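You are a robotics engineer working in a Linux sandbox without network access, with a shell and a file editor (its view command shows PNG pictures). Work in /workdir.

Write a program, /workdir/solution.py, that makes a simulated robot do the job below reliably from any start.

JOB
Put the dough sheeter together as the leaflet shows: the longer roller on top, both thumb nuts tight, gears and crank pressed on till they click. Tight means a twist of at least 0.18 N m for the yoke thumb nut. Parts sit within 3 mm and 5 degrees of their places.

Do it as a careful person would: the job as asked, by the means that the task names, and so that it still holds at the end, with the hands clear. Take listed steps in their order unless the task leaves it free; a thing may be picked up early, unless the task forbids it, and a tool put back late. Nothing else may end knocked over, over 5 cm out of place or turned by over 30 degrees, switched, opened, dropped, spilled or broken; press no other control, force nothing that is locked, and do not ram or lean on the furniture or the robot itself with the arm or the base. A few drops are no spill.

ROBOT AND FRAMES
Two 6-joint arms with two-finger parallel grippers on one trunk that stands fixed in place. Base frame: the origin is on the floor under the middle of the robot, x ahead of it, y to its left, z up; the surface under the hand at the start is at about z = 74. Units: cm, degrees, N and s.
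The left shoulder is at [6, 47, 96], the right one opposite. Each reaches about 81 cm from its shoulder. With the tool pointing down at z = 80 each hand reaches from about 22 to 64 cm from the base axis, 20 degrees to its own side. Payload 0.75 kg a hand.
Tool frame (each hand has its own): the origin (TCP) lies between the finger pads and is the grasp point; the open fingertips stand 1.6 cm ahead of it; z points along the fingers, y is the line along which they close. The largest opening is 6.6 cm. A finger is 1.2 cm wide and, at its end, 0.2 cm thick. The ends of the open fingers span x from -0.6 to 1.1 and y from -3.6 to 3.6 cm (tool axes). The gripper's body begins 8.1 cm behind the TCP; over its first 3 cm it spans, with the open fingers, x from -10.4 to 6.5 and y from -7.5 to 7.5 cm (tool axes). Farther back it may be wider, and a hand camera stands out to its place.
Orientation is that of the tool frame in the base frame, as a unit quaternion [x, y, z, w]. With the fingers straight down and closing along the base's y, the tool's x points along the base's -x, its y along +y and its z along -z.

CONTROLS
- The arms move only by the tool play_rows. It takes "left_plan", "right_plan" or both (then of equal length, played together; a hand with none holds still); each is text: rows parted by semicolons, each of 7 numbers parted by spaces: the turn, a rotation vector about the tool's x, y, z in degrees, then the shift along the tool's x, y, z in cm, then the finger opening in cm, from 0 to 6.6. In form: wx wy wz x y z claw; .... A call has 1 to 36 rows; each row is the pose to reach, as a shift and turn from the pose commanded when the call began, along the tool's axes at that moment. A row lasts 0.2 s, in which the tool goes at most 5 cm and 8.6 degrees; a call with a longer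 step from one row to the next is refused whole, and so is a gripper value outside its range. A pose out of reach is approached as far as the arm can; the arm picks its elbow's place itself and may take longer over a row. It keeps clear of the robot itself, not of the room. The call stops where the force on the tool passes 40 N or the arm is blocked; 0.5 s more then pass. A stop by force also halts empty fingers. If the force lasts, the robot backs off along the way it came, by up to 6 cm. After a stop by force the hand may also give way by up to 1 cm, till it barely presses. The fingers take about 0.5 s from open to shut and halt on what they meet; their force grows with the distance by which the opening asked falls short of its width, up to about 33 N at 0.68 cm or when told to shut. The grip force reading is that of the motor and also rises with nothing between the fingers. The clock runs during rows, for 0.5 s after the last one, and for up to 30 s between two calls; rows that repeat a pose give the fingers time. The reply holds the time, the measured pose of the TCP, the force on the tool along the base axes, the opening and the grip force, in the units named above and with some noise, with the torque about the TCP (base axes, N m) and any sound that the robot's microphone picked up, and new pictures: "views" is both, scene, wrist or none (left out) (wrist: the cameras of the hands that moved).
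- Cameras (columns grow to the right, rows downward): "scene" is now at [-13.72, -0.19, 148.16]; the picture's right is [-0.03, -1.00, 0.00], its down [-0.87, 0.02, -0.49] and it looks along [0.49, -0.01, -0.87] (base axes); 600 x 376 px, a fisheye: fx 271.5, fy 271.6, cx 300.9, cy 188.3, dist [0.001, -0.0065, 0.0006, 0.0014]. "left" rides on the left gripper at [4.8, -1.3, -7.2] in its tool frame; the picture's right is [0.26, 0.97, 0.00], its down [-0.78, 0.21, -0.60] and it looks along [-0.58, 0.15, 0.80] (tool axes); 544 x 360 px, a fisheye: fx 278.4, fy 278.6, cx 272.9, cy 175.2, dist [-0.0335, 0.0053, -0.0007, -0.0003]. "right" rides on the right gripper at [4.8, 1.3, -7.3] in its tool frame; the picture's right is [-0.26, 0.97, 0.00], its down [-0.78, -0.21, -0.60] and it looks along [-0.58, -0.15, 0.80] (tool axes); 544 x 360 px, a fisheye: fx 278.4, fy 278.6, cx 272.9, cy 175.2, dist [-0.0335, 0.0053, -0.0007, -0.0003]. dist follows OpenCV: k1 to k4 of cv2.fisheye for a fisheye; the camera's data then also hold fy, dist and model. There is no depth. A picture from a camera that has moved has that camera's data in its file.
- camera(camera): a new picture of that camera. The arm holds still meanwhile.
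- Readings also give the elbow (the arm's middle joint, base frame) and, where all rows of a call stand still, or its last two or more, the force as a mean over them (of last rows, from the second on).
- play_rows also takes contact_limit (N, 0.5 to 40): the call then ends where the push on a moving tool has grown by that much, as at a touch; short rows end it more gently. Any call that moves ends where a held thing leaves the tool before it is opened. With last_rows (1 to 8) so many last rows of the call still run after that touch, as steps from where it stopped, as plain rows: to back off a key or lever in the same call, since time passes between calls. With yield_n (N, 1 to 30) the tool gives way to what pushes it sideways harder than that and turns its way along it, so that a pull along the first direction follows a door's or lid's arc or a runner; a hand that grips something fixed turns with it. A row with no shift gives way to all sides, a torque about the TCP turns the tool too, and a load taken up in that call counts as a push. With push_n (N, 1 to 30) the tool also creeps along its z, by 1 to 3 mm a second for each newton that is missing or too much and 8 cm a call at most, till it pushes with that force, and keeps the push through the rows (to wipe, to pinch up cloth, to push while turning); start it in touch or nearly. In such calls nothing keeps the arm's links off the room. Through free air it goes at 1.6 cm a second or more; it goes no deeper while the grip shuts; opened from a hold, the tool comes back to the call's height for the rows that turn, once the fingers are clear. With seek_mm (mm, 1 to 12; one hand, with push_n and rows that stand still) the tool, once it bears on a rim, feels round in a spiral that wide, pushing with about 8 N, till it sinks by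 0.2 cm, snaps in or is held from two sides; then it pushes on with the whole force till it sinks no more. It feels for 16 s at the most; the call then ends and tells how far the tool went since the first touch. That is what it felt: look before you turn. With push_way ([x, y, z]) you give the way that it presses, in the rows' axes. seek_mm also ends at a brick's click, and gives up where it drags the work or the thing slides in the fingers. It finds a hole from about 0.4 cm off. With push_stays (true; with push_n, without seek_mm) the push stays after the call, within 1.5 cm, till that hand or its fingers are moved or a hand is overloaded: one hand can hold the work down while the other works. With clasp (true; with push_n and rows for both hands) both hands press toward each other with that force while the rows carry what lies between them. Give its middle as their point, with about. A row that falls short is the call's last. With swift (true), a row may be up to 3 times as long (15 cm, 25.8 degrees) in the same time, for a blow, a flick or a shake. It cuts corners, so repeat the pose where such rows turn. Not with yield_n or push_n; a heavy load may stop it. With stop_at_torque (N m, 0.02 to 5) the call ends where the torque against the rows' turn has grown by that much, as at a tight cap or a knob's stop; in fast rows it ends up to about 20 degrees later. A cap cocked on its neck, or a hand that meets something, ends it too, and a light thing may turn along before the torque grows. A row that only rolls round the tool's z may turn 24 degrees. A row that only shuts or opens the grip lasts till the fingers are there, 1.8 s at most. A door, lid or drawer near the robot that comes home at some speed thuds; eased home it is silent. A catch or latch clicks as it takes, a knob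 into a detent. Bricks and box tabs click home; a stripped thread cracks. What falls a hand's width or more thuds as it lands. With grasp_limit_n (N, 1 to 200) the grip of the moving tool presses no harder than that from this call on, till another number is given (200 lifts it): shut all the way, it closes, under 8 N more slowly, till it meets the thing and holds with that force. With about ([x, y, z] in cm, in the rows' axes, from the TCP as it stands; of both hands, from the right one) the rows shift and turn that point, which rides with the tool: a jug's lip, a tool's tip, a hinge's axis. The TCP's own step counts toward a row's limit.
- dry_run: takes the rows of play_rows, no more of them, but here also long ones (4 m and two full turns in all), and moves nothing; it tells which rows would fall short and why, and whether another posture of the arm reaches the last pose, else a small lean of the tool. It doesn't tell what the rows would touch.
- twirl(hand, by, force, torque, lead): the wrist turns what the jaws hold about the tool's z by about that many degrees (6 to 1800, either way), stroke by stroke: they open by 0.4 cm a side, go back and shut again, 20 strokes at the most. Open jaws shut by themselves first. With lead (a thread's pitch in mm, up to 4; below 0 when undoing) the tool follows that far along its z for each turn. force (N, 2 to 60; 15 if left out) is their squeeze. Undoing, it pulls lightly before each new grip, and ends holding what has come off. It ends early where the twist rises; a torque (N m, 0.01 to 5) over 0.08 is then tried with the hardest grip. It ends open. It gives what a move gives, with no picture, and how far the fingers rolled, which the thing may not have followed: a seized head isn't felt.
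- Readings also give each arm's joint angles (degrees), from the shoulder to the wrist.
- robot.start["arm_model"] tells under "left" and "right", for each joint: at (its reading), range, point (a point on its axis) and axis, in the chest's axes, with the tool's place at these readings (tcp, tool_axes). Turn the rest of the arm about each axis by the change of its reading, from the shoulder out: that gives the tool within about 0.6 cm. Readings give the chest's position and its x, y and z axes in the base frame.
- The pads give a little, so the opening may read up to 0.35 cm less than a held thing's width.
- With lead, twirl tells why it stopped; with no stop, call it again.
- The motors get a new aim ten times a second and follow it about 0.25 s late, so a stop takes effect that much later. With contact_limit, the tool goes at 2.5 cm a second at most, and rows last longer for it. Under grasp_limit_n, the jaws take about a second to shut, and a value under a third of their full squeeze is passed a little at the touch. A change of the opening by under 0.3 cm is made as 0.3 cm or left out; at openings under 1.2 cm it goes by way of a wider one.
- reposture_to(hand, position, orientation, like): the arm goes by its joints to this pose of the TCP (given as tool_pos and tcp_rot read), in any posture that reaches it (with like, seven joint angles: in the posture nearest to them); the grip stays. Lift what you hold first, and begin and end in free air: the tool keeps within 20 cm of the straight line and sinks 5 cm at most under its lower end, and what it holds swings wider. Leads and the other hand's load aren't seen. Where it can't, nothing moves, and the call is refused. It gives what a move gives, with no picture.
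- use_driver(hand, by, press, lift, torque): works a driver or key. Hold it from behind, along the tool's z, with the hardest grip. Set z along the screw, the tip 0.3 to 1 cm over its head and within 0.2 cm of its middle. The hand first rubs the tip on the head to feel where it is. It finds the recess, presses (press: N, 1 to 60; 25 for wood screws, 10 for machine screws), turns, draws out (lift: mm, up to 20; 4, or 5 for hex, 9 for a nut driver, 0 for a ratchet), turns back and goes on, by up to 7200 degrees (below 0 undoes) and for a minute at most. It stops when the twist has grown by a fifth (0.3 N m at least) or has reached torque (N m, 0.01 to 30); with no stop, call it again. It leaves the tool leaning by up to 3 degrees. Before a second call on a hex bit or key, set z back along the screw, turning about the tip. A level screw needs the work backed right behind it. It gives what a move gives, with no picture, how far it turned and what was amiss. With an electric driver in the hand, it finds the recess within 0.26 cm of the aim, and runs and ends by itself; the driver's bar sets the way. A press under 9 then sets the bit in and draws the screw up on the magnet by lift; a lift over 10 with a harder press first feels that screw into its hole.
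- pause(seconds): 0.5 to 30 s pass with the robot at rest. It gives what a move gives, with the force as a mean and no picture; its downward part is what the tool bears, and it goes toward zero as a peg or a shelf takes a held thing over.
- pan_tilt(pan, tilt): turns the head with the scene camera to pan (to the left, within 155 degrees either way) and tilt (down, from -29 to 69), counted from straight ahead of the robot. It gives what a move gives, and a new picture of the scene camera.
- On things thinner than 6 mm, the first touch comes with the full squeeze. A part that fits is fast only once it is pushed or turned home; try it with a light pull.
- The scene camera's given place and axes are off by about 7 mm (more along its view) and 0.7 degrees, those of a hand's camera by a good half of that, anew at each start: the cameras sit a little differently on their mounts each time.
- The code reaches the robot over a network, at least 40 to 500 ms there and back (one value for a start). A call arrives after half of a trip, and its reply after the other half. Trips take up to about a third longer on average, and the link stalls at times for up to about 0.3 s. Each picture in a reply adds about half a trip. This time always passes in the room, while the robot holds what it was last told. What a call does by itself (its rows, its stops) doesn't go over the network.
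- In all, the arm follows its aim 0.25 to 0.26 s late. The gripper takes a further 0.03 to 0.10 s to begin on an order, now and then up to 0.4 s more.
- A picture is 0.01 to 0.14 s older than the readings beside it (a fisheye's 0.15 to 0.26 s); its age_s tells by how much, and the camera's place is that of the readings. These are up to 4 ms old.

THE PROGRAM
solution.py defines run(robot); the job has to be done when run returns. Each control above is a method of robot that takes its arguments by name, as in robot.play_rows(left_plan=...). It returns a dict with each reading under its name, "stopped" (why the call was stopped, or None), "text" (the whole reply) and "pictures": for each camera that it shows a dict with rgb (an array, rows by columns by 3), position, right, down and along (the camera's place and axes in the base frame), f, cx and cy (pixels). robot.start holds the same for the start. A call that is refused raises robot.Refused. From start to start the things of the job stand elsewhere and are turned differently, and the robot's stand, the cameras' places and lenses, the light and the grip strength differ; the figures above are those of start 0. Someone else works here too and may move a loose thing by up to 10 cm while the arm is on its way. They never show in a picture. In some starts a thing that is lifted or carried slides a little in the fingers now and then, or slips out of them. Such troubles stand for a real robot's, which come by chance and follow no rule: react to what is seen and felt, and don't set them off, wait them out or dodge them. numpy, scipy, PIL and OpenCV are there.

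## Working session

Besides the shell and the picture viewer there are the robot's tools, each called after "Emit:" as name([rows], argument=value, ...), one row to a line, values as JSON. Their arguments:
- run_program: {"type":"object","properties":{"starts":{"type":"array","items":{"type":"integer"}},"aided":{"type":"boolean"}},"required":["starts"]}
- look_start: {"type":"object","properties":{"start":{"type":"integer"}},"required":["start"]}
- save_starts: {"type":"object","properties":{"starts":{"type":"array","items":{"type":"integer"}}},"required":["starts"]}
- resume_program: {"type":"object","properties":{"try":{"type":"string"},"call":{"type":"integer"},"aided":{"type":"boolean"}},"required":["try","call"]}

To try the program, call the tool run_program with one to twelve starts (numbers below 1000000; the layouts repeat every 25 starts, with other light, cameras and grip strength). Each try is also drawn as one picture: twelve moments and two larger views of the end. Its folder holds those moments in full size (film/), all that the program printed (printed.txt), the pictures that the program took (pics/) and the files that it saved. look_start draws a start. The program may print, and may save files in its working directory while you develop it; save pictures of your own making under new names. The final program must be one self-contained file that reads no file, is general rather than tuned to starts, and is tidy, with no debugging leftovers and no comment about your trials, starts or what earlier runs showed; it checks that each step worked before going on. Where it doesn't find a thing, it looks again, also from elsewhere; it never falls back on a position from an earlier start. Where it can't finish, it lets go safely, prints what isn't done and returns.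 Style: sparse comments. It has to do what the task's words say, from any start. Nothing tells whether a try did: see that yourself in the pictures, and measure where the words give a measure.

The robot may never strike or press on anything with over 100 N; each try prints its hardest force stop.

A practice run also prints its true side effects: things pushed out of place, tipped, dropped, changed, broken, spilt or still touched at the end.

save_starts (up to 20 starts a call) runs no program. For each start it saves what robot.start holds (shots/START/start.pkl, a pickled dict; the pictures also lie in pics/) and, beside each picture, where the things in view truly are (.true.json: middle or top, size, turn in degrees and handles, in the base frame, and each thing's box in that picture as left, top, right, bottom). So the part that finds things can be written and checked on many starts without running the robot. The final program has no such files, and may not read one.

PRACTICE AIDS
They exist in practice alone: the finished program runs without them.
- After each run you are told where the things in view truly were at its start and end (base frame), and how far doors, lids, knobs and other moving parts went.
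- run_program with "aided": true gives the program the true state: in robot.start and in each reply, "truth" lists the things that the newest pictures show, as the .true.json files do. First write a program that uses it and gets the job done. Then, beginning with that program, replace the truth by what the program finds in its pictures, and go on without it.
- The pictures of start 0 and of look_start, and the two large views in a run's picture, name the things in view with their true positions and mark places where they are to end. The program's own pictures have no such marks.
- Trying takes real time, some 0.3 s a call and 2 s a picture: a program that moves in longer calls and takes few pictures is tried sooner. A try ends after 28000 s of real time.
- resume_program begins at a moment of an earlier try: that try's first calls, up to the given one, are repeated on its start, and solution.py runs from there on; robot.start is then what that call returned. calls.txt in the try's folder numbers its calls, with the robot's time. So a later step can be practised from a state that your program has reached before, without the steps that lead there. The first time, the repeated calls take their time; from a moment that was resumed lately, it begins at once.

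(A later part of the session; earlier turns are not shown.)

```bash
cd /workdir; cat src/70_cell.py src/71_survey.py
```

```text
# ---------------------------------------------------------------- the workplace

class Workplace:
    """The two arms, and what is known of the table they work at."""

    def __init__(self, robot):
        self.robot = robot
        self.arms = [Arm(robot, 'left', -1), Arm(robot, 'right', 1)]
        self.rng = np.random.default_rng(0)
        self.frame_shape = frame_shape()
        self.kinds = make_kinds()
        self.seats = make_seats(self.kinds)
        self.calibration = None
        self.leaflet = None
        self.parts = []
        self.held = {}

    @property
    def frame(self):
        return self.calibration.frame

    def other(self, arm):
        return self.arms[1 - self.arms.index(arm)]

    def furniture(self):
        """What never moves: the table, the robot's own plate and pedestals, the frame and the leaflet."""
        bulk = [crate((-50, 150), (-150, 150), (0, TABLE)), crate((-30, 17.5), (-65, 65), (77, 83.4))]
        bulk += [rod(9, carry(a.nominal.base, -13 * Z), carry(a.nominal.base, 4 * Z)) for a in self.arms]
        if self.calibration is None:
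            return bulk + [crate((20, 150), (-150, 150), (0, TABLE + 18))]
        return bulk + [b.at(self.frame) for b in frame_bulk()] + [b.at(self.leaflet) for b in leaflet_bulk()]

    def standing(self, but=()):
        return [part for part in self.parts if part not in but and part not in self.held.values()]

    def bulk(self, but=(), table=True):
        return self.furniture()[not table:] + [b.at(part.pose) for part in self.standing(but) for b in part.kind.bulk]

    def obstacles(self, but=(), table=True):
        return Obstacles(self.bulk(but, table))

    def traffic(self, arm, floor=TABLE + CLUTTER):
        """What a travelling arm keeps away from: also the other arm, and whatever may lie on the table."""
        return Obstacles(self.bulk() + [crate((18, 150), (-150, 150), (0, floor))] + arm_bulk(self.other(arm)))

    def scenery(self, but=()):
        return [(self.frame_shape, self.frame)] + [(part.kind.shape, part.pose) for part in self.standing(but)]

    def move(self, arm, goal, margin=2.0, rest=0):
        """Takes the arm through free air to a posture."""
        if arm.lost:
            arm.resume()
        body = hand_body(round(arm.opening, 1))
        if arm in self.held:
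            part = self.held[arm]
            body = Body(arm.width, carry(part.grasp, part.kind.outline))
        lowest = carry(arm.chain.tool([arm.q, goal]), body.balls[..., :3].reshape(-1, 3))[..., 2].min()
        obstacles = self.traffic(arm, min(TABLE + CLUTTER, lowest - 1))
        path, gaps = find_route(arm.chain, body, obstacles, arm.q, goal, margin, self.rng)
        way = arm.follow(path, np.clip(1.2 * gaps, 1.2, 4.2), rest)
        arm.learn(goal, way)

    def park(self, arm):
        if np.abs(arm.q - PARKED)[:5].max() > 8:
            self.move(arm, np.r_[PARKED[:5], np.clip(arm.q[5], -100, 100)])

    def viewpoints(self, arm, targets, distances, lowest=40, margin=2.5):
        """Random free postures whose camera looks at the targets from at least that many degrees above."""
        n = len(targets)
        camera = (shift(targets) @ spin(Z, self.rng.uniform(0, 360, n)) @ spin(Y, 180 - self.rng.uniform(0, 90 - lowest, n))
                  @ spin(Z, self.rng.uniform(0, 360, n)) @ shift(-self.rng.uniform(*distances, (n, 1)) * Z))
        q = arm.chain.joints(camera @ spin(X, -8) @ inverse(arm.mount))
        q = q[(slack(q) > 8) & (np.abs(q[:, 3]) < 100)][:300]
        return q[self.traffic(arm).gap(arm.chain, hand_body(OPEN), q, margin) >= margin] if len(q) else q

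    def calibrate(self, arm):
        """Looks at the frame from many postures. Returns the pictures, with their readings."""
        taken = []
        for count in (7, 4, 4):
            targets = carry(self.frame, 8 * Z) + self.rng.normal(0, 1.5, (4000, 3))
            postures = self.viewpoints(arm, targets, (21, 30), lowest=25, margin=4.5)
            new = []
            for q in self.calibration.most_telling(arm, postures, count):
                self.move(arm, q, margin=4.5, rest=2)
                new.append((arm.read, arm.look()))
            taken += new
            self.calibration.see_fingers(arm, [view for _, view in taken])
            for read, view in new:
                self.calibration.see_frame(arm, read, arm.reposed(read, view), self.frame_shape, wide=True)
                view.cache.clear()
            self.calibration.solve()
            if arm in self.calibration.mounts and self.calibration.agreeing(arm) >= 6:
                return taken
        raise Setback(f'the {arm.hand} arm could not be calibrated')


# ---------------------------------------------------------------- looking over the table

CELL = 1.5
CELLS = lattice(np.arange(19.5, 105, CELL), np.arange(-90, 90.1, CELL), [TABLE]).reshape(-1, 121, 3)


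def best_place(view, image, places, on, off):
    """The one of many poses whose points on lie on high values of the image and whose points off on low ones."""
    scores = np.concatenate([view.lookup(image, view.pixels(carry(T, on))).mean(1)
                             - view.lookup(image, view.pixels(carry(T, off))).mean(1)
                             for T in np.array_split(places, len(places) // 2000 + 1)])
    return places[scores.argmax()] if scores.max() > 0.3 else None


def table_places(xs, ys):
    return products(shift(lattice(xs, ys, [TABLE])), spin(Z, np.arange(-30, 31, 4)))


def find_frame(view, shares, shape):
    on = np.vstack([lattice([-5.5, -4.7], np.linspace(-8, 8, 7), [1.2]), lattice([-5, -2, 1], [-9.3, 9.3], [1.2]),
                    lattice([-STUD, STUD], [-CHEEK, CHEEK], [3, 6, 9, 12, 14])])
    off = np.vstack([lattice([-7.5], np.linspace(-9, 9, 7), [0]), lattice([-5, -2, 1], [-11.5, 11.5], [0]),
                     lattice([5, 8], [-4, 0, 4], [9.7])])
    T = best_place(view, shares['green'], table_places(np.arange(26, 70), np.arange(-30, 31)), on, off)
    return None if T is None else fit_edges([view], shape, T, [1, 1, 0, 0, 0, 5], reaches=(3, 2)).pose


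def find_leaflet(view, shares):
    def border(grow):
        ys, zs = np.linspace(-21 - grow, 21 + grow, 12), np.linspace(-grow, 29.7 + grow, 9)
        return carry(BOARD, np.vstack([lattice([0], ys, zs[[0, -1]]), lattice([0], ys[[0, -1]], zs)]))

    T = best_place(view, cv2.GaussianBlur(shares['white'], (0, 0), 1.2), table_places(np.arange(45, 105), np.arange(-45, 46)),
                   np.vstack([border(-0.9), border(-3)]), border(1.8))
    return None if T is None else fit_edges([view], leaflet_shape(), T, [1, 1, 0, 0, 0, 5], T, reaches=(3, 2)).pose


class Survey(Workplace):
    """Keeps the list of parts true. For each cell of the table, doubt tells how much a look at it is worth."""

    def __init__(self, robot):
        super().__init__(robot)
        self.top = self.doubt = None

    def head_view(self, pan=0, tilt=50):
        return View(self.robot.pan_tilt(pan=pan, tilt=tilt)['pictures']['scene'])

    def get_bearings(self, view):
        """Finds frame, leaflet and table top with the head's camera. Tells whether it has."""
        middle = (CELLS[..., 0] > 26) & (CELLS[..., 0] < 62) & (np.abs(CELLS[..., 1]) < 45)
        shares = colour_shares(view.rgb, paint(view.size, [view.pixels(CELLS[middle])]) > 0)
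        frame, self.leaflet = find_frame(view, shares, self.frame_shape), find_leaflet(view, shares)
        if frame is None or self.leaflet is None:
            return False
        self.calibration = Calibration(self.arms, frame)
        plain = cv2.erode((view.lookup(shares['table'], view.pixels(CELLS)) > 0.5).astype(np.uint8), np.ones((3, 3)))
        labels = cv2.connectedComponents(plain)[1]
        cells = np.argwhere((np.bincount(labels[middle], minlength=labels.max() + 1) > 25)[labels] & (labels > 0))[:, ::-1]
        under_plate = cells[cells[:, 1] < 5] * [1, 0]
        self.top = fatten(paint(plain.shape[::-1], [np.vstack([cells, under_plate])]), 1)
        self.doubt = self.top.astype(float)
        return True

    def set_up(self):
        """Finds the frame, calibrates both arms on it, and finds the parts."""
        for arm in self.arms:
            self.park(arm)
        if not any(self.get_bearings(self.head_view(*way)) for way in ((0, 50), (20, 45), (-20, 45), (0, 60))):
            raise Setback('the frame and the leaflet were not found')
        taken = []
        for arm in self.arms:
            taken += [(arm, *shot) for shot in self.calibrate(arm)]
            self.park(arm)
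        views = [arm.reposed(read, view) for arm, read, view in taken]
        self.leaflet = fit_edges(views, leaflet_shape(), self.leaflet, [1.5, 1.5, 0, 0, 0, 3], self.leaflet,
                                 self.scenery(), (12, 8, 5, 3)).pose
        keep(self, 'cal')  # dbg
        for (arm, *_), view in zip(taken, views):
            self.observe(view, arm)
        self.look_for(self.kinds.values(), 20)

    def cell_values(self, grid, points):
        i = np.round((points[:, :2] - CELLS[0, 0, :2]) / CELL).astype(int)
        within = np.clip(i, 0, np.array(grid.shape) - 1)
        return grid[tuple(within.T)] * (i == within).all(1)

    def seen_clear(self, spots):
        return self.cell_values(~fatten(~self.top | (self.suspicion() > 0.1), 3), spots)

    def loose(self, kind=None):
        return [part for part in self.standing() if not part.seat and kind in (None, part.kind)]

    def missing(self, kind):
        return max(1, sum(seat.kind is kind for seat in self.seats)) - sum(part.kind is kind for part in self.parts)

    def suspicion(self):
        """The doubt, but for the cells that known things stand on."""
        return self.doubt * (self.obstacles(table=False).nearest(CELLS + 0.3 * Z) > 0.6)

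    def blinds(self, arm):
        """What hides the table from an arm's camera, or from the head's."""
        fixed = [b.at(part.pose) for part in self.parts if part.seat for b in part.kind.bulk]
        return Obstacles(self.furniture()[1:] + fixed + [b for other in self.arms if other is not arm for b in arm_bulk(other)])

    def glance(self, view, arm=None):
        """Reads a picture of the table, and clears the cells that it shows bare."""
        pixels = lattice(np.arange(1.5, view.size[0], 4), np.arange(1.5, view.size[1], 4))
        points = view.on_level(pixels, TABLE)
        free = view.inside(pixels) & self.cell_values(self.top, points)
        held = [(part.kind.shape, holder.tool @ part.grasp) for holder, part in self.held.items()]
        free[free] = ~self.blinds(arm).hides(view.eye, points[free], 0.2 if arm else 1.2) & ~view.hidden(points[free], held, 0.1)
        if free.sum() < 100:
            return None
        free = np.kron(free.reshape(-1, view.size[1] // 4).T, np.ones((4, 4), bool))
        glance = Glance(view, ~fatten(~free, 1), self.scenery(self.loose()))
        plain = cv2.blur(glance.shares['table'], (3, 3)) > 0.6
        shown = glance.shown(CELLS) & (norm(CELLS - view.eye, axis=2) < (60 if arm else 200))
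        odd = shown & view.lookup(fatten(~plain & glance.top, 3), view.pixels(CELLS))
        self.doubt[shown & ~odd] = 0
        self.doubt[odd & (norm(CELLS - view.eye, axis=2) < 35)] *= 0.5
        return glance

    def forget(self, part):
        """Strikes a part that is not where it was, and casts doubt on the table round there."""
        self.parts.remove(part)
        self.doubt = np.maximum(self.doubt, self.top * (0.15 + np.exp(-norm((CELLS - part.centre)[..., :2], axis=2) ** 2 / 250)))

    def enter(self, found):
        """Adds a part, in the place of a less clearly seen one that was taken for it or is one too many."""
        rivals = [part for part in self.loose() if part.kind.colour == found.kind.colour and norm(part.centre - found.centre) < 2.5]
        if not rivals and self.missing(found.kind) < 1:
            rivals = sorted(self.loose(found.kind), key=lambda part: part.clarity)[:1]
            if not rivals:
                return
        if all(rival.clarity < found.clarity for rival in rivals):
            self.parts = [part for part in self.parts if part not in rivals] + [found]

    def lookalikes(self, kind):
        return [other for other in self.kinds.values() if other is kind or other.colour == kind.colour != 'wood']

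    def review(self, glance, part, decisive):
        """Finds a known part anew. A decisive picture overrules what was known. Returns the part as now known."""
        found = glance.find(glance.view.pixels(carry(part.pose, np.vstack(part.kind.painted).mean(0))), self.lookalikes(part.kind), part)
        spy(glance, part.kind.colour, glance.view.pixels(part.centre), found)  # dbg
        if found and (decisive or found.clarity > part.clarity):
            self.parts.remove(part)
            self.enter(found)
            return found
        if decisive:
            return self.forget(part)
        return part

    def observe(self, view, arm, target=None):
        """Checks the loose parts against a hand's picture, and looks for parts in what they leave unexplained."""
        log_view(self, view, arm, target)  # dbg
        glance = self.glance(view, arm)
        if glance is None:
            return
        sure = []
        for part in sorted(self.loose(), key=lambda part: norm(part.centre - view.eye) + 9 * (part.kind.name == 'roller rest')):
            clarity, agreement = glance.clarity(part), glance.agreement(part)[0]
            decisive = part is target or (clarity > 6 and agreement < 0.1)
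            if part not in self.parts:
                continue
            if clarity > 4 and agreement < -0.15:
                part = self.forget(part)
            elif decisive or 0.5 * clarity > part.clarity:
                part = self.review(glance, part, decisive)
            if part:
                glance.account_for(part)
                sure += [part] * bool(clarity > 2)
        for name in ('lower roller', 'roller rest', 'crank', 'bottom bearing', 'middle bearing', 'top bearing', 'yoke', 'red gear'):
            kinds = self.lookalikes(self.kinds[name])
            for pixel in itertools.islice(glance.blobs(kinds[0].colour), 5):
                if any(self.missing(kind) > 0 or set(self.loose(kind)) - set(sure) for kind in kinds):
                    found = glance.find(pixel, kinds)
                    spy(glance, kinds[0].colour, pixel, found)  # dbg
                    if found:
                        self.enter(found)
                        glance.account_for(found)
                        sure.append(found)
        view.cache.clear()

    def best_viewpoint(self):
        """The arm and posture whose camera would see most of the doubtful cells."""
        weights = self.suspicion().ravel() + 1e-4 * self.top.ravel()
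        cells = CELLS.reshape(-1, 3)[self.rng.choice(len(weights), 3000, p=weights / weights.sum())] + Z
        choices = []
        for arm in self.arms:
            blinds, fingers = Obstacles(self.bulk(table=False)), fingers_shape(OPEN)
            for q in self.viewpoints(arm, cells, (17, 30), lowest=45)[:120]:
                tool = arm.chain.tool(q)
                view = arm.lens.copy(tool @ arm.mount, None)
                view.screens = [(fingers, tool)]
                away = norm(cells[:200] - view.eye, axis=1)
                near = view.inside(view.pixels(cells[:200]), 25) & (away < 38)
                seen = ~(blinds.hides(view.eye, cells[:200][near], 0.5) | view.hidden(cells[:200][near], grow=0.3))
                steep = (view.eye[2] - TABLE) / away[near]
                choices.append(((seen * steep * np.minimum(1, 26 / away[near])).sum() / (12 + travel(arm.q, q)), arm, q))
        if not choices:
            raise Setback('there is no room to look round')
        return max(choices, key=lambda choice: choice[0])[1:]

    def look_for(self, kinds, looks):
        """Looks round until all parts of these kinds are found. Tells whether they are."""
        for k in range(looks):
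            if not any(self.missing(kind) > 0 for kind in kinds):
                return True
            if k % 5 == 0:
                self.glance(self.head_view())
            arm, q = self.best_viewpoint()
            self.park(self.other(arm))
            arm.opening = OPEN
            self.move(arm, q, margin=2.5, rest=2)
            self.observe(arm.look(), arm)
        return not any(self.missing(kind) > 0 for kind in kinds)
```

```bash
cd /workdir; cat src/72_plan.py src/80_handle.py
```

```text
# ---------------------------------------------------------------- choosing arm and grip

HOVER = 5.5
RELAY_COST = 12


def posture_cost(arm, q):
    room = slack(q - arm.offsets)
    return np.where(room > 1.2, (np.maximum(0, 10 - room) / 5) ** 2 + (np.maximum(0, 60 - q[..., 2]) / 15) ** 2, np.inf)


@dataclass(eq=False)
class Site:
    """Poses of a part that serve alike, each with a cost; at a seat also with the shift that takes the part clear."""
    poses: np.ndarray
    costs: np.ndarray
    seat: Seat = None
    outs: np.ndarray = None

    def exits(self, tools, i):
        """Tool poses from which to come and to which to go, the best first."""
        if self.seat:
            return [shift(self.outs[i]) @ tools]
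        back = -tools[..., :3, 2]
        return [shift(far * unit(back + up * Z)) @ tools for far, up in ((HOVER, 0.3), (HOVER, 0), (HOVER, 3), (2.5, 0))]


def table_site(kind, pose):
    return Site(pose @ kind.turns, np.zeros(len(kind.turns)))


def seat_site(seat, frame, turns=None):
    turns = next(t for t in (turns, seat.turns, seat.kind.turns) if t is not None)
    shorts = np.repeat(seat.shorts, len(turns))
    outs = -(seat.depth + 3 - shorts)[:, None] * (frame[:3, :3] @ seat.way)
    return Site(frame @ products(seat.short_by(seat.shorts), turns), 1.5 * shorts, seat, outs)


@dataclass
class Stance:
    """How an arm stands at a site: the part's pose, the tool's, and the tool's when it is clear."""
    cost: float = np.inf
    arm: Arm = None
    site: Site = None
    width: float = 0
    pose: np.ndarray = None
    tool: np.ndarray = None
    clear: np.ndarray = None


class Planner:
    """Chooses how to take one part to its seat: straight, or by laying it down and gripping it anew."""

    def __init__(self, place, part):
        self.place, self.part, self.kind = place, part, part.kind
        self.obstacles, self.standing = place.obstacles(but=[part]), place.obstacles(but=[part], table=False)
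        balls = hand_body(3.0).balls.reshape(-1, 4)
        self.hull = balls[ConvexHull(balls[:, :3]).vertices]

    def reach_costs(self, arm, site, grips):
        """For each pose of the site and each grip, by the joints and the table alone."""
        tools = site.poses[:, None] @ grips
        costs = np.full(tools.shape[:2], np.inf)
        above = (tools[..., 2, :3] @ self.hull[:, :3].T - self.hull[:, 3]).min(-1) + tools[..., 2, 3] > TABLE
        tools, i = tools[above], np.nonzero(above)[0]
        q, there = arm.chain.joints(tools), arm.chain.joints(site.exits(tools, i)[-1])
        costs[above] = site.costs[i] + np.where(np.abs(there - q).max(-1) < 50,
                                                np.maximum(posture_cost(arm, q), posture_cost(arm, there)), np.inf)
        return costs

    def stance(self, arm, site, grip):
        """The best pose of the site that leaves room for the hand."""
        costs = self.reach_costs(arm, site, grip.tools[None])[:, 0]
        body = hand_body(round(grip.widths + (0.5 if site.seat else SPARE), 1))
        order = [i for i in np.argsort(costs) if np.isfinite(costs[i])]
        tools = site.poses @ grip.tools
        best = Stance()
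        for i in itertools.compress(order, self.obstacles.hand_gap(body, tools[order], 0.2) > 0.1):
            for k, clear in enumerate(site.exits(tools[i], i)):
                if costs[i] + k >= best.cost:
                    break
                way = glide(tools[i], clear, 1.0)
                q = arm.chain.joints(way)
                if slack(q - arm.offsets).min() < 1 or self.obstacles.gap(arm.chain, body, q, 0.2).min() < 0.1:
                    continue
                cost = costs[i] + k
                if not site.seat:
                    swept = self.standing.nearest(carry(way[1:] @ inverse(grip.tools), self.kind.outline[::5]))
                    cost += 6 * (1 - self.standing.hand_gap(body, way, 1.0).min()) ** 2 + 15 * (swept.min() < 0)
                if cost < best.cost:
                    best = Stance(cost, arm, site, float(grip.widths), site.poses[i], tools[i], clear)
        return best

    def makeshift_grips(self, count):
        """Random grips, for a part that lies awkwardly."""
        rng, pose = self.place.rng, self.part.pose
        points = carry(pose, self.kind.outline[rng.integers(len(self.kind.outline), size=(count, 2))].mean(1))
        points[:, 2] = rng.uniform(TABLE + 0.2, np.maximum(points[:, 2], TABLE + 0.6))
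        tools = (shift(points) @ spin(Z, rng.uniform(0, 360, count)) @ spin(X, 180 + rng.normal(0, 12, count))
                 @ spin(Y, rng.uniform(-70, 60, count)) @ shift(-TIP))
        site, found = Site(pose[None], np.zeros(1)), NO_GRIPS
        for some in np.array_split(inverse(pose) @ tools, count // 4000):
            for arm in self.place.arms:
                grips = self.kind.makeshift_grips(some[np.isfinite(self.reach_costs(arm, site, some)[0])][:400])
                grips = grips[grips.gaps(self.obstacles, pose, SPARE, 0.2) > 0.1]
                found += grips[grips.gaps(self.kind.solid, EYE, SPARE, 0.1) > 0.05]
            if len(found) > 300:
                break
        return found[np.argsort(found.costs)[:120]]

    def relay_sites(self, count):
        """Free places on the table, mostly where both arms reach."""
        rng, kind, n = self.place.rng, self.kind, 60 * count
        spots = np.c_[rng.uniform([23, -45], [60, 45], (n, 2)), np.full(n, TABLE)]
        far = np.max([norm(spots - arm.chain.base[:3, 3], axis=1) for arm in self.place.arms], 0)
        spots = spots[(rng.random(n) < np.where(far < 66, 1, 0.08)) & self.place.seen_clear(spots)]
        rests = np.array(kind.rests)[np.maximum(0, rng.integers(-2, len(kind.rests), len(spots)))]
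        poses = shift(spots) @ spin(Z, rng.uniform(0, 360, len(spots))) @ rests
        points = kind.outline[::len(kind.outline) // 30]
        free = (T for T in poses if self.standing.nearest(carry(T, points)).min() > 3)
        return [table_site(kind, T) for T in itertools.islice(free, count)]

    def search(self, sites, grips, holder=None):
        """The cheapest chain of grips from the first site to the last: its cost and its first two stances.

        With a holder, the part is in that arm's hand, by the last of the grips.
        """
        arms = self.place.arms
        holds = list(itertools.product(arms, range(len(grips))))
        costs = np.array([np.concatenate([self.reach_costs(arm, site, grips.tools).min(0) for arm in arms]) for site in sites])
        fees = np.array([RELAY_COST + 0.03 * norm((site.poses[0] - sites[-1].poses[0])[:3, 3]) for site in sites[:-1]] + [0])
        costs[-1, np.tile(grips.costs, len(arms)) >= MAKESHIFT] = np.inf
        stances = {}
        if holder:
            hold = holds.index((holder, len(grips) - 1))
            costs[:, np.arange(len(holds)) % len(grips) == len(grips) - 1] += np.where(np.array(arms) == holder, 0, np.inf)
            costs[0] = np.where(np.arange(len(holds)) == hold, 0, np.inf)
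            stances[0, hold] = None
        for _ in range(1500):
            ahead = np.r_[np.full(len(sites) - 1, np.inf), 0]
            for _ in range(4):
                onward = (costs + (ahead + fees)[:, None])[1:]
                totals = costs + np.tile(grips.costs, len(arms)) + onward.min(0)
                ahead[:-1] = totals[:-1].min(1)
            if not np.isfinite(ahead[0]):
                break
            chain, at = [], 0
            while at != len(sites) - 1 and len(chain) < 8:
                hold = totals[at].argmin()
                chain += [(at, hold), (1 + onward[:, hold].argmin(), hold)]
                at = chain[-1][0]
            unchecked = [link for link in chain[:1] + chain[:0:-1] if link not in stances]
            if not unchecked:
                return ahead[0], stances[chain[0]], stances[chain[1]]
            for at, hold in unchecked:
                arm, k = holds[hold]
                stances[at, hold] = self.stance(arm, sites[at], grips[k])
                costs[at, hold] = stances[at, hold].cost
                if stances[at, hold].pose is None:
                    break
        return np.inf, None, None

    def fetch(self, seat):
        """The cost of bringing the part from the table to the seat, and how to take it up."""
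        start, goal, grips = table_site(self.kind, self.part.pose), seat_site(seat, self.place.frame), self.kind.grips
        best = self.search([start, goal], grips)
        for relays, samples, good in ((60, 12000, RELAY_COST), (120, 120000, 1e3)):
            if best[0] > good:
                found = self.search([start, *self.relay_sites(relays), goal], grips + self.makeshift_grips(samples))
                best = min(best, found, key=lambda plan: plan[0])
        return best

    def onward(self, arm, seat, firm=True):
        """Where to take the part that an arm holds: to its seat, or to a place on the table."""
        firm = firm and self.kind.holds_firmly(inverse(self.part.grasp))
        held = Grips(inverse(self.part.grasp)[None], arm.width, 0 if firm else MAKESHIFT)
        goal = seat_site(seat, self.place.frame)
        stance = self.stance(arm, goal, held[0]) if firm else Stance()
        for relays in (80, 240):
            if stance.cost > 2 * RELAY_COST:
                found = self.search([goal, *self.relay_sites(relays), goal], self.kind.grips + held, arm)
                stance = found[2] or stance
                if found[2]:
                    break
        return stance


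# ---------------------------------------------------------------- taking, laying down, putting in

class Handling(Survey):
    def refind(self, part, view):
        fit = fit_edges([view], part.kind.shape, part.pose, [.5, .5, .04, .2, .2, 4], shift(part.centre), self.scenery([part]), (7, 5, 3, 2))
        say('  refit', carry(fit.pose, part.kind.shape.centre) - part.centre, untwist(fit.pose @ inverse(part.pose))[3:], 'q', fit.quality)  # dbg
        part.pose = fit.pose
        dbg('hover', view, [(part.kind.shape, part.pose)], part.centre)  # dbg
        return True

    def widest(self, part, way, width):
        """The widest opening, up to a generous one, with which the hand passes along a way."""
        obstacles = self.obstacles(but=[part])
        spares = [s for s in (2.4, 1.8, 1.2) if width + s <= OPEN]
        return width + next((s for s in spares if obstacles.hand_gap(hand_body(round(width + s, 1)), way, 0.3).min() > 0.12), SPARE)

    def take(self, part, stance):
        arm, before = stance.arm, part.pose
        self.park(self.other(arm))
        arm.opening = self.widest(part, glide(stance.clear, stance.tool, 1.0), stance.width)
        self.move(arm, arm.chain.joints(stance.clear), rest=2)
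        self.refind(part, arm.look())
        tool, clear = part.pose @ inverse(before) @ np.array([stance.tool, stance.clear])
        arm.slide(tool, pace=1.2, contact_limit=20)
        arm.settle(tool, [0.15, 0.15, 0.1, 2, 2, 2], tries=3)
        say('  at part', err(arm, tool), 'open', arm.opening)  # dbg
        arm.grip(0)
        say('  width', arm.width, 'of', stance.width, 'z', arm.tool[:3, 2], arm.reading('wrist_force'))  # dbg
        centring = shift(-carry(inverse(arm.tool) @ tool, TIP)[1] * Y)
        part.grasp, self.held[arm], arm.load = centring @ inverse(arm.tool) @ part.pose, part, part.kind.weight
        arm.slide(clear, rest=2)
        say('  lifted', arm.width, arm.reading('wrist_force'), err(arm, clear))  # dbg
        self.check_hold(arm, arm.look())

    def check_hold(self, arm, view):
        """Whether the held part has slid in the fingers; its grasp is brought up to date."""
        part, tips = self.held[arm], arm.tool @ shift(TIP)
        shape, expected, others = part.kind.shape, arm.tool @ part.grasp, self.scenery()
        if arm.width < 0.2:
            raise Setback(f'the {part.kind.name} is not in the fingers')
        firm = fit_edges([view], shape, expected, [0.05, 0.03, 0.02, 0.3, 0.3, 0.6], tips, others, (4, 3, 2))
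        moves = tips @ twist(lattice(np.arange(-0.8, 0.81, 0.1), [0], np.arange(-0.3, 1.01, 0.1), [0], np.arange(-42, 43, 6), [0])) @ inverse(tips)
        loose = max((fit_edges([view], shape, T, [0.15, 0.04, 0.15, 1, 5, 1], tips, others, (4, 3, 2))
                     for T in [expected] + rank_moves(view, shape, expected, moves, others)), key=lambda fit: fit.quality)
        slid = loose.quality > 1.2 * firm.quality
        for _ in range(3 * slid):
            loose = max(loose, fit_edges([view], shape, loose.pose, [0.3, 0.04, 0.3, 2, 5, 2], tips, others, (7, 4, 3, 2)),
                        key=lambda fit: fit.quality)
        say('  hold', 'SLID' if slid else '', untwist(inverse(tips) @ firm.pose @ inverse(expected) @ tips), 'q', firm.quality, '| loose', untwist(inverse(tips) @ loose.pose @ inverse(expected) @ tips), loose.quality)  # dbg
        part.pose = (loose if slid else firm).pose
        part.grasp = inverse(arm.tool) @ part.pose
        dbg('hold', view, [(shape, part.pose)], carry(tips, np.zeros(3)), 120)  # dbg
        return slid

    def let_go(self, arm, clear, spare):
        part = self.held.pop(arm)
        part.pose, arm.load = arm.tool @ part.grasp, 0.0
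        arm.grip(arm.width + spare + 0.1)
        arm.slide(clear, pace=1.2, rest=2)

    def lay(self, stance):
        arm = stance.arm
        part = self.held[arm]
        self.move(arm, arm.chain.joints(stance.clear))
        arm.slide(shift(0.4 * Z) @ stance.tool, pace=1.2)
        arm.slide(shift(-0.15 * Z) @ stance.tool, pace=0.3)
        say('  laid', err(arm, stance.tool), arm.reading('wrist_force'))  # dbg
        self.let_go(arm, stance.clear, self.widest(part, glide(stance.clear, stance.tool, 1.0), stance.width) - stance.width)
        part.pose = stance.pose
        self.refind(part, arm.look())

    def frame_near(self, view, seat):
        """The frame's pose as this picture has it, which makes up for what the calibration leaves."""
        about = self.frame @ shift(seat.short_by(seat.catches[0].distance)[:3, 3])
        others = [(part.kind.shape, part.pose) for part in self.parts if part.seat or part in self.held.values()]
        fit = fit_edges([view], self.frame_shape, self.frame, [0.1, 0.1, 0.03, 0.15, 0.15, 0.2], about, others, (4, 3, 2))
        say('  frame', untwist(inverse(about) @ fit.pose @ inverse(self.frame) @ about), 'q', fit.quality, fit.support)  # dbg
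        return fit.pose if fit.quality > 0.45 else self.frame


class Approach:
    """A held part on its way into a seat. Distances count back from the seat, twists are in the frame's axes."""

    def __init__(self, arm, part, stance, frame, nominal):
        self.arm, self.part, self.seat, self.frame = arm, part, stance.site.seat, frame
        planned, centre = inverse(nominal) @ stance.pose, part.kind.shape.centre
        self.short = (carry(self.seat.pose, centre) - carry(planned, centre)) @ self.seat.way
        self.home = shift(self.short * self.seat.way) @ planned
        self.origin = self.seat.pose[:3, 3]

    def tool(self, distance, sway=np.zeros(6)):
        return (self.frame @ shift(self.origin - distance * self.seat.way) @ twist(sway) @ shift(-self.origin)
                @ self.home @ inverse(self.part.grasp))

    @property
    def offset(self):
        """How the part stands off its seat, as a twist."""
        return untwist(shift(-self.origin) @ inverse(self.frame) @ self.arm.tool @ self.part.grasp @ inverse(self.home) @ shift(self.origin))

    @property
    def left(self):
        return -self.offset[:3] @ self.seat.way

    def line_up(self, distance):
        along = np.abs(self.seat.way)
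        self.arm.slide(self.tool(distance), pace=1.2)
        self.arm.settle(self.tool(distance), np.r_[0.08 + 0.17 * along, 1 - 0.2 * along], self.frame[:3, :3],
                        carry(self.part.grasp @ inverse(self.home), self.origin), tries=3)
        say('  lined up', self.offset)  # dbg

    def feel_past(self, catch, press=0.65, sink=0.3):
        """Presses on, and sways ever wider until the part has sunk past the catch."""
        lean = catch.lean + np.zeros(6)
        if self.left > catch.distance + 0.8:
            self.arm.slide(self.tool(catch.distance + 0.3, lean), pace=0.8)
        self.arm.slide(self.tool(catch.distance - press, lean), pace=0.35)
        for radius in (0.1, 0.18, 0.26, 0.34, 0.22, None):
            say('  feel', catch.distance, 'left', self.left, self.offset, self.arm.reading('wrist_force'))  # dbg
            if self.left < catch.distance - sink:
                return
            if radius is None:
                raise Setback(f'the {self.seat.name} does not go in')
            t = np.radians(np.arange(0, 361, 30))
            sways = lean + radius * np.c_[np.cos(t), np.sin(t), np.sin(2 * t)] @ catch.sways
            self.arm.follow(self.arm.chain.joints(self.tool(catch.distance - press, sways)), pace=0.14)

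    def press_home(self):
        """Pushes straight and ever harder until the part snaps on."""
        arm, way, trim = self.arm, self.frame[:3, :3] @ self.seat.way, np.zeros(3)
        arm.sounds.clear()
        arm.slide(self.tool(0.05), pace=0.5)
        try:
            for force in (9, 16, 22, 27, 31, 34, 36.5, 38):
                if arm.heard('snap', 'click'):
                    break
                felt = arm.push(force * way + trim, carry(self.frame, self.origin))
                say('  press', force, felt, self.offset, arm.sounds)  # dbg
                trim += np.clip(0.5 * (force * way - felt), -2, 2)
        except Stopped:
            pass
        arm.play([arm.slack_aim()])
        return arm.heard('snap', 'click')


def err(arm, goal, pt=TIP): return np.r_[carry(arm.tool, pt) - carry(goal, pt), untwist(arm.tool @ inverse(goal))[3:]]  # dbg
```

```bash
cd /workdir; cat src/82_nuts.py src/85_job.py; cat solution.py; cat dev/build.py dev/exp.py dev/rp.py dev/devtools.py
```

```text
# ---------------------------------------------------------------- turning a nut

NUT_OPENING = 4.2
THREAD, PITCH = 0.6, 0.1
TIGHT = 0.28
STROKE_STEP = 4


def best_stroke(place, nut, home):
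    """The arm that turns the nut fastest, and its tool poses round the stud, clockwise from above.

    The fingertips stay well above the yoke, since the arm sinks a little as it turns.
    """
    obstacles, body = place.obstacles(but=[nut]), hand_body(NUT_OPENING)
    strokes = []
    for arm, tilt in itertools.product(place.arms, TILTS):
        tools = home @ spin(Z, -np.arange(0, 720, STROKE_STEP)) @ grip_poses(0.55 * Z, X, -Z, np.array([tilt]), 0.3)
        q, above = arm.chain.joints(tools), arm.chain.joints(shift(3 * Z) @ tools)
        good = np.maximum(posture_cost(arm, q), posture_cost(arm, above)) < 5
        good[1:] &= np.abs(np.diff(q, axis=0)).max(1) < 4 * STROKE_STEP
        good[good] = obstacles.gap(arm.chain, body, q[good], 0.3) > 0.15 if good.any() else []
        runs = [list(run) for ok, run in itertools.groupby(range(len(good)), good.__getitem__) if ok]
        run = max(runs, key=len, default=[])[:81 if tilt == 0 else 36]
        if len(run) > 10:
            seconds = 5 + 2 * travel(q[run][1:], q[run][:-1]).sum()
            strokes.append((seconds / len(run), arm, tools[run]))
    if not strokes:
        raise Setback('no hand can turn the thumb nut')
    return min(strokes, key=lambda stroke: stroke[0])[1:]


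class Turning:
    """A hand at a nut. Angles count along its stroke."""

    def __init__(self, arm, lowest):
        self.arm, self.lowest, self.tools = arm, lowest, lowest
        self.angles = STROKE_STEP * np.arange(len(lowest))

    def angle(self):
        middle = len(self.tools) // 2
        return self.angles[middle] - untwist(self.arm.tool @ inverse(self.tools[middle]))[5]

    def sweep(self, angle, speed, **options):
        """Turns at speed degrees a row. Tells whether something resisted."""
        steps = np.linspace(self.angle(), angle, int(abs(angle - self.angle()) / STROKE_STEP) + 2)[1:]
        path = np.column_stack([np.interp(steps, self.angles, q) for q in self.arm.chain.joints(self.tools).T])
        try:
            self.arm.follow(path, speed / 2.1, **options)
        except Stopped as stop:
            say('  ', stop)  # dbg
            return True
        return False

    def grip(self, height):
        arm = self.arm
        self.tools = shift(0.7 * np.clip(height, 0, THREAD) * Z) @ self.lowest
        if norm((arm.tool - self.tools[0])[:3, 3]) > 0.8:
            arm.slide(self.tools[0], pace=1.2)
        arm.settle(self.tools[0], [0.16, 0.16, 0.14, 1.2, 1.2, 8], tries=3)
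        say('  at', err(arm, self.tools[0]))  # dbg
        arm.grip(0)

    def release(self):
        """Opens and goes back; fingers that have slipped off the nut rise first."""
        arm = self.arm
        if arm.width < 2.2:
            arm.slide(shift(1.5 * Z) @ arm.tool)
            self.tools = shift(1.5 * Z) @ self.lowest
        arm.grip(NUT_OPENING)
        if self.sweep(0, 8, stop_at_torque=0.2):
            arm.slide(shift(1.5 * Z) @ arm.tool)

    def run_down(self, height):
        """One stroke. Returns how far it turned, and whether the nut resisted."""
        self.grip(height)
        resisted = self.arm.width > 2.2 and self.sweep(self.angles[-1], 6.5, stop_at_torque=0.12)
        turned = self.angle()
        say('  turned', turned, self.arm.width, self.arm.reading('ft_torque'), self.arm.reading('wrist_force'), err(self.arm, self.tools[0])[:3], self.arm.reply['t'])  # dbg
        self.release()
        return turned, resisted

    def twist_home(self):
        """Turns on in small steps, and tells whether the nut took the full twist."""
        self.grip(0)
        twists = []
        for angle in np.arange(6, 37, 6):
            if self.arm.width < 2.2 or self.sweep(angle, 2) or min(twists[-2:], default=0) > TIGHT:
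                break
            twists.append(self.arm.reading('ft_torque')[2])
            say('  twist', angle, self.angle(), self.arm.reading('ft_torque'), self.arm.reading('wrist_force'), self.arm.width)  # dbg
        self.release()
        return max(twists, default=0) > TIGHT


# ---------------------------------------------------------------- the job

class Assembly(Handling):
    def bring(self, seat):
        """Ends with a part for the seat in a hand, just before the seat."""
        for _ in range(5):
            if not self.held:
                plans = [(Planner(self, part).fetch(seat), part) for part in self.parts if part.kind is seat.kind and not part.seat]
                (cost, first, second), part = min(plans, key=lambda plan: plan[0][0])
                say(seat.name, 'cost', cost, first.arm.hand, 'direct' if second.site.seat else 'relay', 't', first.arm.reply['t'], 'call', self.robot.n)  # dbg
                self.take(part, first)
            (arm, part), = self.held.items()
            stance = Planner(self, part).onward(arm, seat)
            if not stance.site.seat:
                self.lay(stance)
                continue
            self.move(arm, arm.chain.joints(stance.clear), rest=2)
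            view = arm.look()
            if not self.check_hold(arm, view):
                return Approach(arm, part, stance, self.frame_near(view, seat), self.frame)
        raise Setback(f'the {seat.name} could not be brought to the frame')

    def lower_in(self, approach):
        arm, part, seat = approach.arm, approach.part, approach.seat
        say('  short', approach.short, 'z', arm.tool[:3, 2])  # dbg
        approach.line_up(seat.catches[0].distance + 0.4)
        for catch in seat.catches:
            approach.feel_past(catch)
        if seat.way[1]:
            say('snap', approach.press_home())
        else:
            arm.slide(approach.tool(approach.short if approach.short > 0.1 else -0.25), pace=0.7)
        say('  down', approach.left, approach.offset, arm.reading('wrist_force'))  # dbg
        self.let_go(arm, approach.tool(seat.depth + 2), 0.5)
        part.pose, part.seat = self.frame @ approach.home, seat
        view = arm.look()
        fit = fit_edges([view], part.kind.shape, part.pose, [.1, .1, .3, 1, 1, 8], part.pose, self.scenery([part]), (6, 4, 3, 2))
        say('  seated', untwist(inverse(part.pose) @ fit.pose), fit.quality)  # dbg
        if 'gear' in seat.name:
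            part.pose = part.pose @ spin(Z, untwist(inverse(part.pose) @ fit.pose)[5])
        dbg('seated', view, [(part.kind.shape, part.pose, (255, 0, 255), self.scenery([part]))], part.centre, 90)  # dbg

    def nut_height(self, nut, arm):
        """How far the nut stands above its seat."""
        view, home = arm.look(), self.frame @ nut.seat.pose
        fit = fit_edges([view], nut.kind.shape, nut.pose, [0.03, 0.03, 0.5, 0.5, 0.5, 0], None, self.scenery([nut]), (6, 4, 3, 2))
        dbg('nut', view, [(nut.kind.shape, fit.pose)], nut.centre, 100)  # dbg
        height = carry(fit.pose, nut.kind.shape.centre)[2] - carry(home, nut.kind.shape.centre)[2]
        say('  nut', height, fit.quality)  # dbg
        return height

    def tighten(self, nut):
        home = self.frame @ nut.seat.pose
        turning = Turning(*best_stroke(self, nut, home))
        arm, above = turning.arm, shift(3 * Z) @ turning.tools[0]
        say('tighten', arm.hand, above[:3, 2], turning.angles[-1])  # dbg
        self.park(self.other(arm))
        arm.opening = NUT_OPENING
        self.move(arm, arm.chain.joints(above), rest=2)
        height, tight = self.nut_height(nut, arm), False
        for _ in range(int(4 + 8 * 360 / turning.angles[-1])):
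            turned, resisted = turning.run_down(height)
            height -= PITCH * turned / 360
            nut.pose = shift(max(height, 0) * Z) @ home
            tight = resisted and height < 0.3 and turning.twist_home()
            if tight:
                break
        arm.slide(above, rest=2)
        return tight and self.nut_height(nut, arm) < 0.3
import sys; sys.path.insert(0,'/workdir/dev')
from exp import *
def run(robot):
    w=start(robot);t0=time.process_time()
    w.set_up();P=true_parts(truth(which()),w.kinds)
    say('survey',len(w.parts),'views',n_view[0],'t',max(a.reply['t'] for a in w.arms),'cpu',time.process_time()-t0,compare(w,P));save(w,'survey')
    for kind in list(w.kinds.values())[:-1]:
      seat=[s for s in w.seats if s.kind is kind][0]
      for c in [p.centre for p in w.loose(kind)]:
        p=min(w.loose(kind),key=lambda p:norm(p.centre-c),default=None)
        if p is None: continue
        cost,a,b=Planner(w,p).fetch(seat)
        if a is None: say('no plan',kind.name,p.centre);continue
        try:
            w.park(w.other(a.arm));a.arm.opening=min(OPEN,a.width+1.8)
            w.move(a.arm,a.arm.chain.joints(a.clear),rest=2)
        except Setback as e: say(kind.name,e);continue
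        w.observe(a.arm.look(),a.arm,p)
        m=[x for x in w.loose(kind) if x.matches(p)]
        if not m or len(w.parts)!=16: say(kind.name,'changed',p.centre,[x.centre for x in w.loose(kind)],len(w.parts));w.look_for(w.kinds.values(),6);say(' then',len(w.parts),n_view[0])
    say('end',compare(w,P));save(w,'end')
import glob,sys
src=''.join(open(f).read() for f in sorted(glob.glob('/workdir/src/*.py')))
open('/workdir/dev/lib.py','w').write(src+'''
def say(*a): print(*[np.round(x,2) if isinstance(x,(float,np.floating)) else x for x in a],flush=True)
def dbg(*a,**k): pass
def spy(*a,**k): pass
log_view=keep=spy
''')
if 'final' in sys.argv:
    src=''.join(l for l in src.splitlines(True) if not l.rstrip().endswith('# dbg'))
    open('/workdir/solution.py','w').write(src)
print(len(src.splitlines()),'lines')
from devtools import *
n_dbg=[0];n_view=[0]
def dbg(name,view,items,at,half=80):
    n_dbg[0]+=1;cv2.imwrite(f'dbg_{n_dbg[0]:03d}_{name}.png',draw(view,items,at=at,half=half,size=380))
def pack(parts): return [(p.kind.name,p.pose,p.clarity,p.seat and p.seat.name) for p in parts]
def log_view(w,view,arm,target):
    n_view[0]+=1;v=copy.copy(view);v.cache={};v.screens=[]
    pickle.dump(dict(view=v,arm=arm.hand,width=arm.width,screen=view.screens[0][1],q=[a.read for a in w.arms],parts=pack(w.parts),target=target and w.parts.index(target),n=w.robot.n),open(f'view_{n_view[0]:03d}.pkl','wb'))
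def keep(w,name): save(w,name)
def start(robot):
    lib.dbg=dbg;lib.log_view=log_view;lib.keep=keep
    return Assembly(Proxy(robot))
def resume(path,robot):
    if robot is not None: lib.dbg=dbg;lib.log_view=log_view;lib.keep=keep
    w=restore('/workdir/runs/'+path,robot);K=make_kinds();S=make_seats(K)
    for p in w.parts:
        p.kind=K[p.kind.name];p.seat=p.seat and [s for s in S if s.name==p.seat.name][0]
    w.kinds,w.seats=K,S
    return w
def extra(arm): return arm.reply['text'].split('head pan')[1].split('\n')[1:]
def compare(w,P,verbose=False):
    out=[];bad=0
    off=np.median([min((p.centre-t.centre for p in w.parts if p.kind.name==t.kind.name),key=norm,default=np.zeros(3)) for t in P],0)
    for t in P:
        c=[p for p in w.parts if p.kind.name==t.kind.name and norm(p.centre-t.centre)<2.5]
        if not c: out.append(f'{t.kind.name}:MISSING');bad+=1;continue
        p=c[0];d=untwist(inverse(t.pose)@p.pose@p.kind.turns);a=norm(d[:,3:],axis=1).min();e=norm(p.centre-t.centre-off)
        if a>8 or e>.6: bad+=1
        if a>8 or e>.6 or verbose: out.append(f'{t.kind.name}:{e:.1f}/{a:.0f}/c{p.clarity:.0f}')
    out+=[f'EXTRA {p.kind.name} {p.centre[:2].round()}' for p in w.parts if not any(p.kind.name==t.kind.name and norm(p.centre-t.centre)<2.5 for t in P)]
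    return f'bad {bad} off {off} '+' '.join(out)
from exp import *
import glob
def views(run):
    for f in sorted(glob.glob(f'/workdir/runs/{run}/view_*.pkl')):
        d=pickle.load(open(f,'rb'));d['view'].screens=[(fingers_shape(d['width']),d['screen'])];d['k']=int(f[-7:-4]);yield d
def load(w,d,parts=True):
    for a,q in zip(w.arms,d['q']): a.read=q
    if parts:
        w.parts=[Part(w.kinds[n],T,seat=s and [x for x in w.seats if x.name==s][0],clarity=c) for n,T,c,s in d['parts']]
    return [a for a in w.arms if a.hand==d['arm']][0]
def show(g,tag):
    return [(p.kind.name[:6],*map(float,x)) for p,*x in getattr(g,'judged',[])[:3]]
"""Development helpers: logging proxy, checkpoints, drawing."""
import pickle,os,sys,time,json
from lib import *
import lib
np.set_printoptions(suppress=True,precision=2,linewidth=200)
def which(): return int(os.getcwd().split('start')[-1].split('_')[0])
class Proxy:
    """Counts calls and logs replies."""
    def __init__(s,robot,n=0):
        s.robot=robot;s.start=robot.start;s.Refused=robot.Refused;s.n=n;s.verbose=False;s.truth={}
    def __getattr__(s,name):
        if name.startswith('__'): raise AttributeError(name)
        f=getattr(s.robot,name)
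        def g(**k):
            s.n+=1;r=f(**k)
            with open('replies.txt','a') as o: o.write(f'--- {s.n} {name} { {a:(b if len(str(b))<150 else str(b)[:60]+" ... "+str(b)[-80:]) for a,b in k.items()} }\n{r.get("text")}\n')
            return r
        return g
    def __getstate__(s): return dict(n=s.n,verbose=s.verbose)
    def __setstate__(s,d): s.__dict__.update(d)
def save(w,name):
    pickle.dump(w,open(f'ck_{name}.pkl','wb'))
    print(f'== checkpoint {name} after call {w.robot.n}')
def restore(path,robot):
    w=pickle.load(open(path,'rb'));p=w.robot
    if robot is not None: p.robot=robot;p.start=robot.start;p.Refused=robot.Refused
    return w
def draw(view,items,sc=3,at=None,half=70,rot=True,gamma=0.7,size=None):
    im=(255*(view.rgb[...,::-1]/255.)**gamma).astype(np.uint8)
    if at is not None:
        c=view.pixels(np.asarray(at,float));sc=(size or 420)/(2*half);o=c-half;W=H=size or 420
    else: o=np.zeros(2);W,H=int(view.size[0]*sc),int(view.size[1]*sc)
    im=cv2.warpAffine(im,np.array([[sc,0,-o[0]*sc],[0,sc,-o[1]*sc]]),(W,H),flags=cv2.INTER_CUBIC)
    for it in items:
        sh,T=it[:2];col=it[2] if len(it)>2 else (255,0,255)
        for u in (view.edges(sh,T,it[3] if len(it)>3 else ())[1]-o)*sc: cv2.circle(im,(int(u[0]*8),int(u[1]*8)),7,col,-1,cv2.LINE_AA,3)
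    return im[::-1,::-1].copy() if rot else im
def tile(ims,cols):
    H=max(i.shape[0] for i in ims);W=max(i.shape[1] for i in ims)
    ims=[cv2.copyMakeBorder(i,0,H-i.shape[0],0,W-i.shape[1],0) for i in ims]
    while len(ims)%cols: ims.append(np.zeros_like(ims[0]))
    return np.vstack([np.hstack(ims[i:i+cols]) for i in range(0,len(ims),cols)])
def truth(s):
    return pickle.load(open('/workdir/tmp/layouts.pkl','rb'))[s%25][1]
def pick_truth(s,name): return [shift([*x['centre'][:2],74])@spin(Z,x['yaw']) for x in truth(s) if name in x['name']]
NAMES={'brass bottom bearing':'bottom bearing','white middle bearing':'middle bearing','black top bearing':'top bearing','lower sheeter roller':'lower roller','upper sheeter roller':'upper roller','green sheeter yoke':'yoke','yoke thumb nut':'thumb nut','white sheeter gear':'white gear','red sheeter gear':'red gear','sheeter crank':'crank','roller rest':'roller rest'}
def true_parts(things,K):
    out=[];rest=[t for t in things if t['name']=='roller rest']
    for t in things:
        if t['name'] not in NAMES: continue
        k=K[NAMES[t['name']]];c=np.array(t['centre']);B=shift([*c[:2],74])@spin(Z,t['yaw'])
        if 'roller' in k.name and 'rest' not in k.name:
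            T=shift(c)@spin(Z,wrapped(t['yaw'],180))@spin(X,90)@shift(-k.shape.centre)
        elif k.name=='roller rest': T=B@spin(Z,90)
        elif k.name=='white gear': T=B@spin(Z,18)
        else: T=B@k.rests[0]
        out.append(Part(k,T))
    if not rest:
        r=[p for p in out if p.kind.name.endswith('roller')]
        if len(r)==2: out.append(Part(K['roller rest'],shift([*(r[0].pose[:2,3]+r[1].pose[:2,3])/2,74])@rigid(r[0].pose[:3,:3])@spin(X,-90)))
    return out
```

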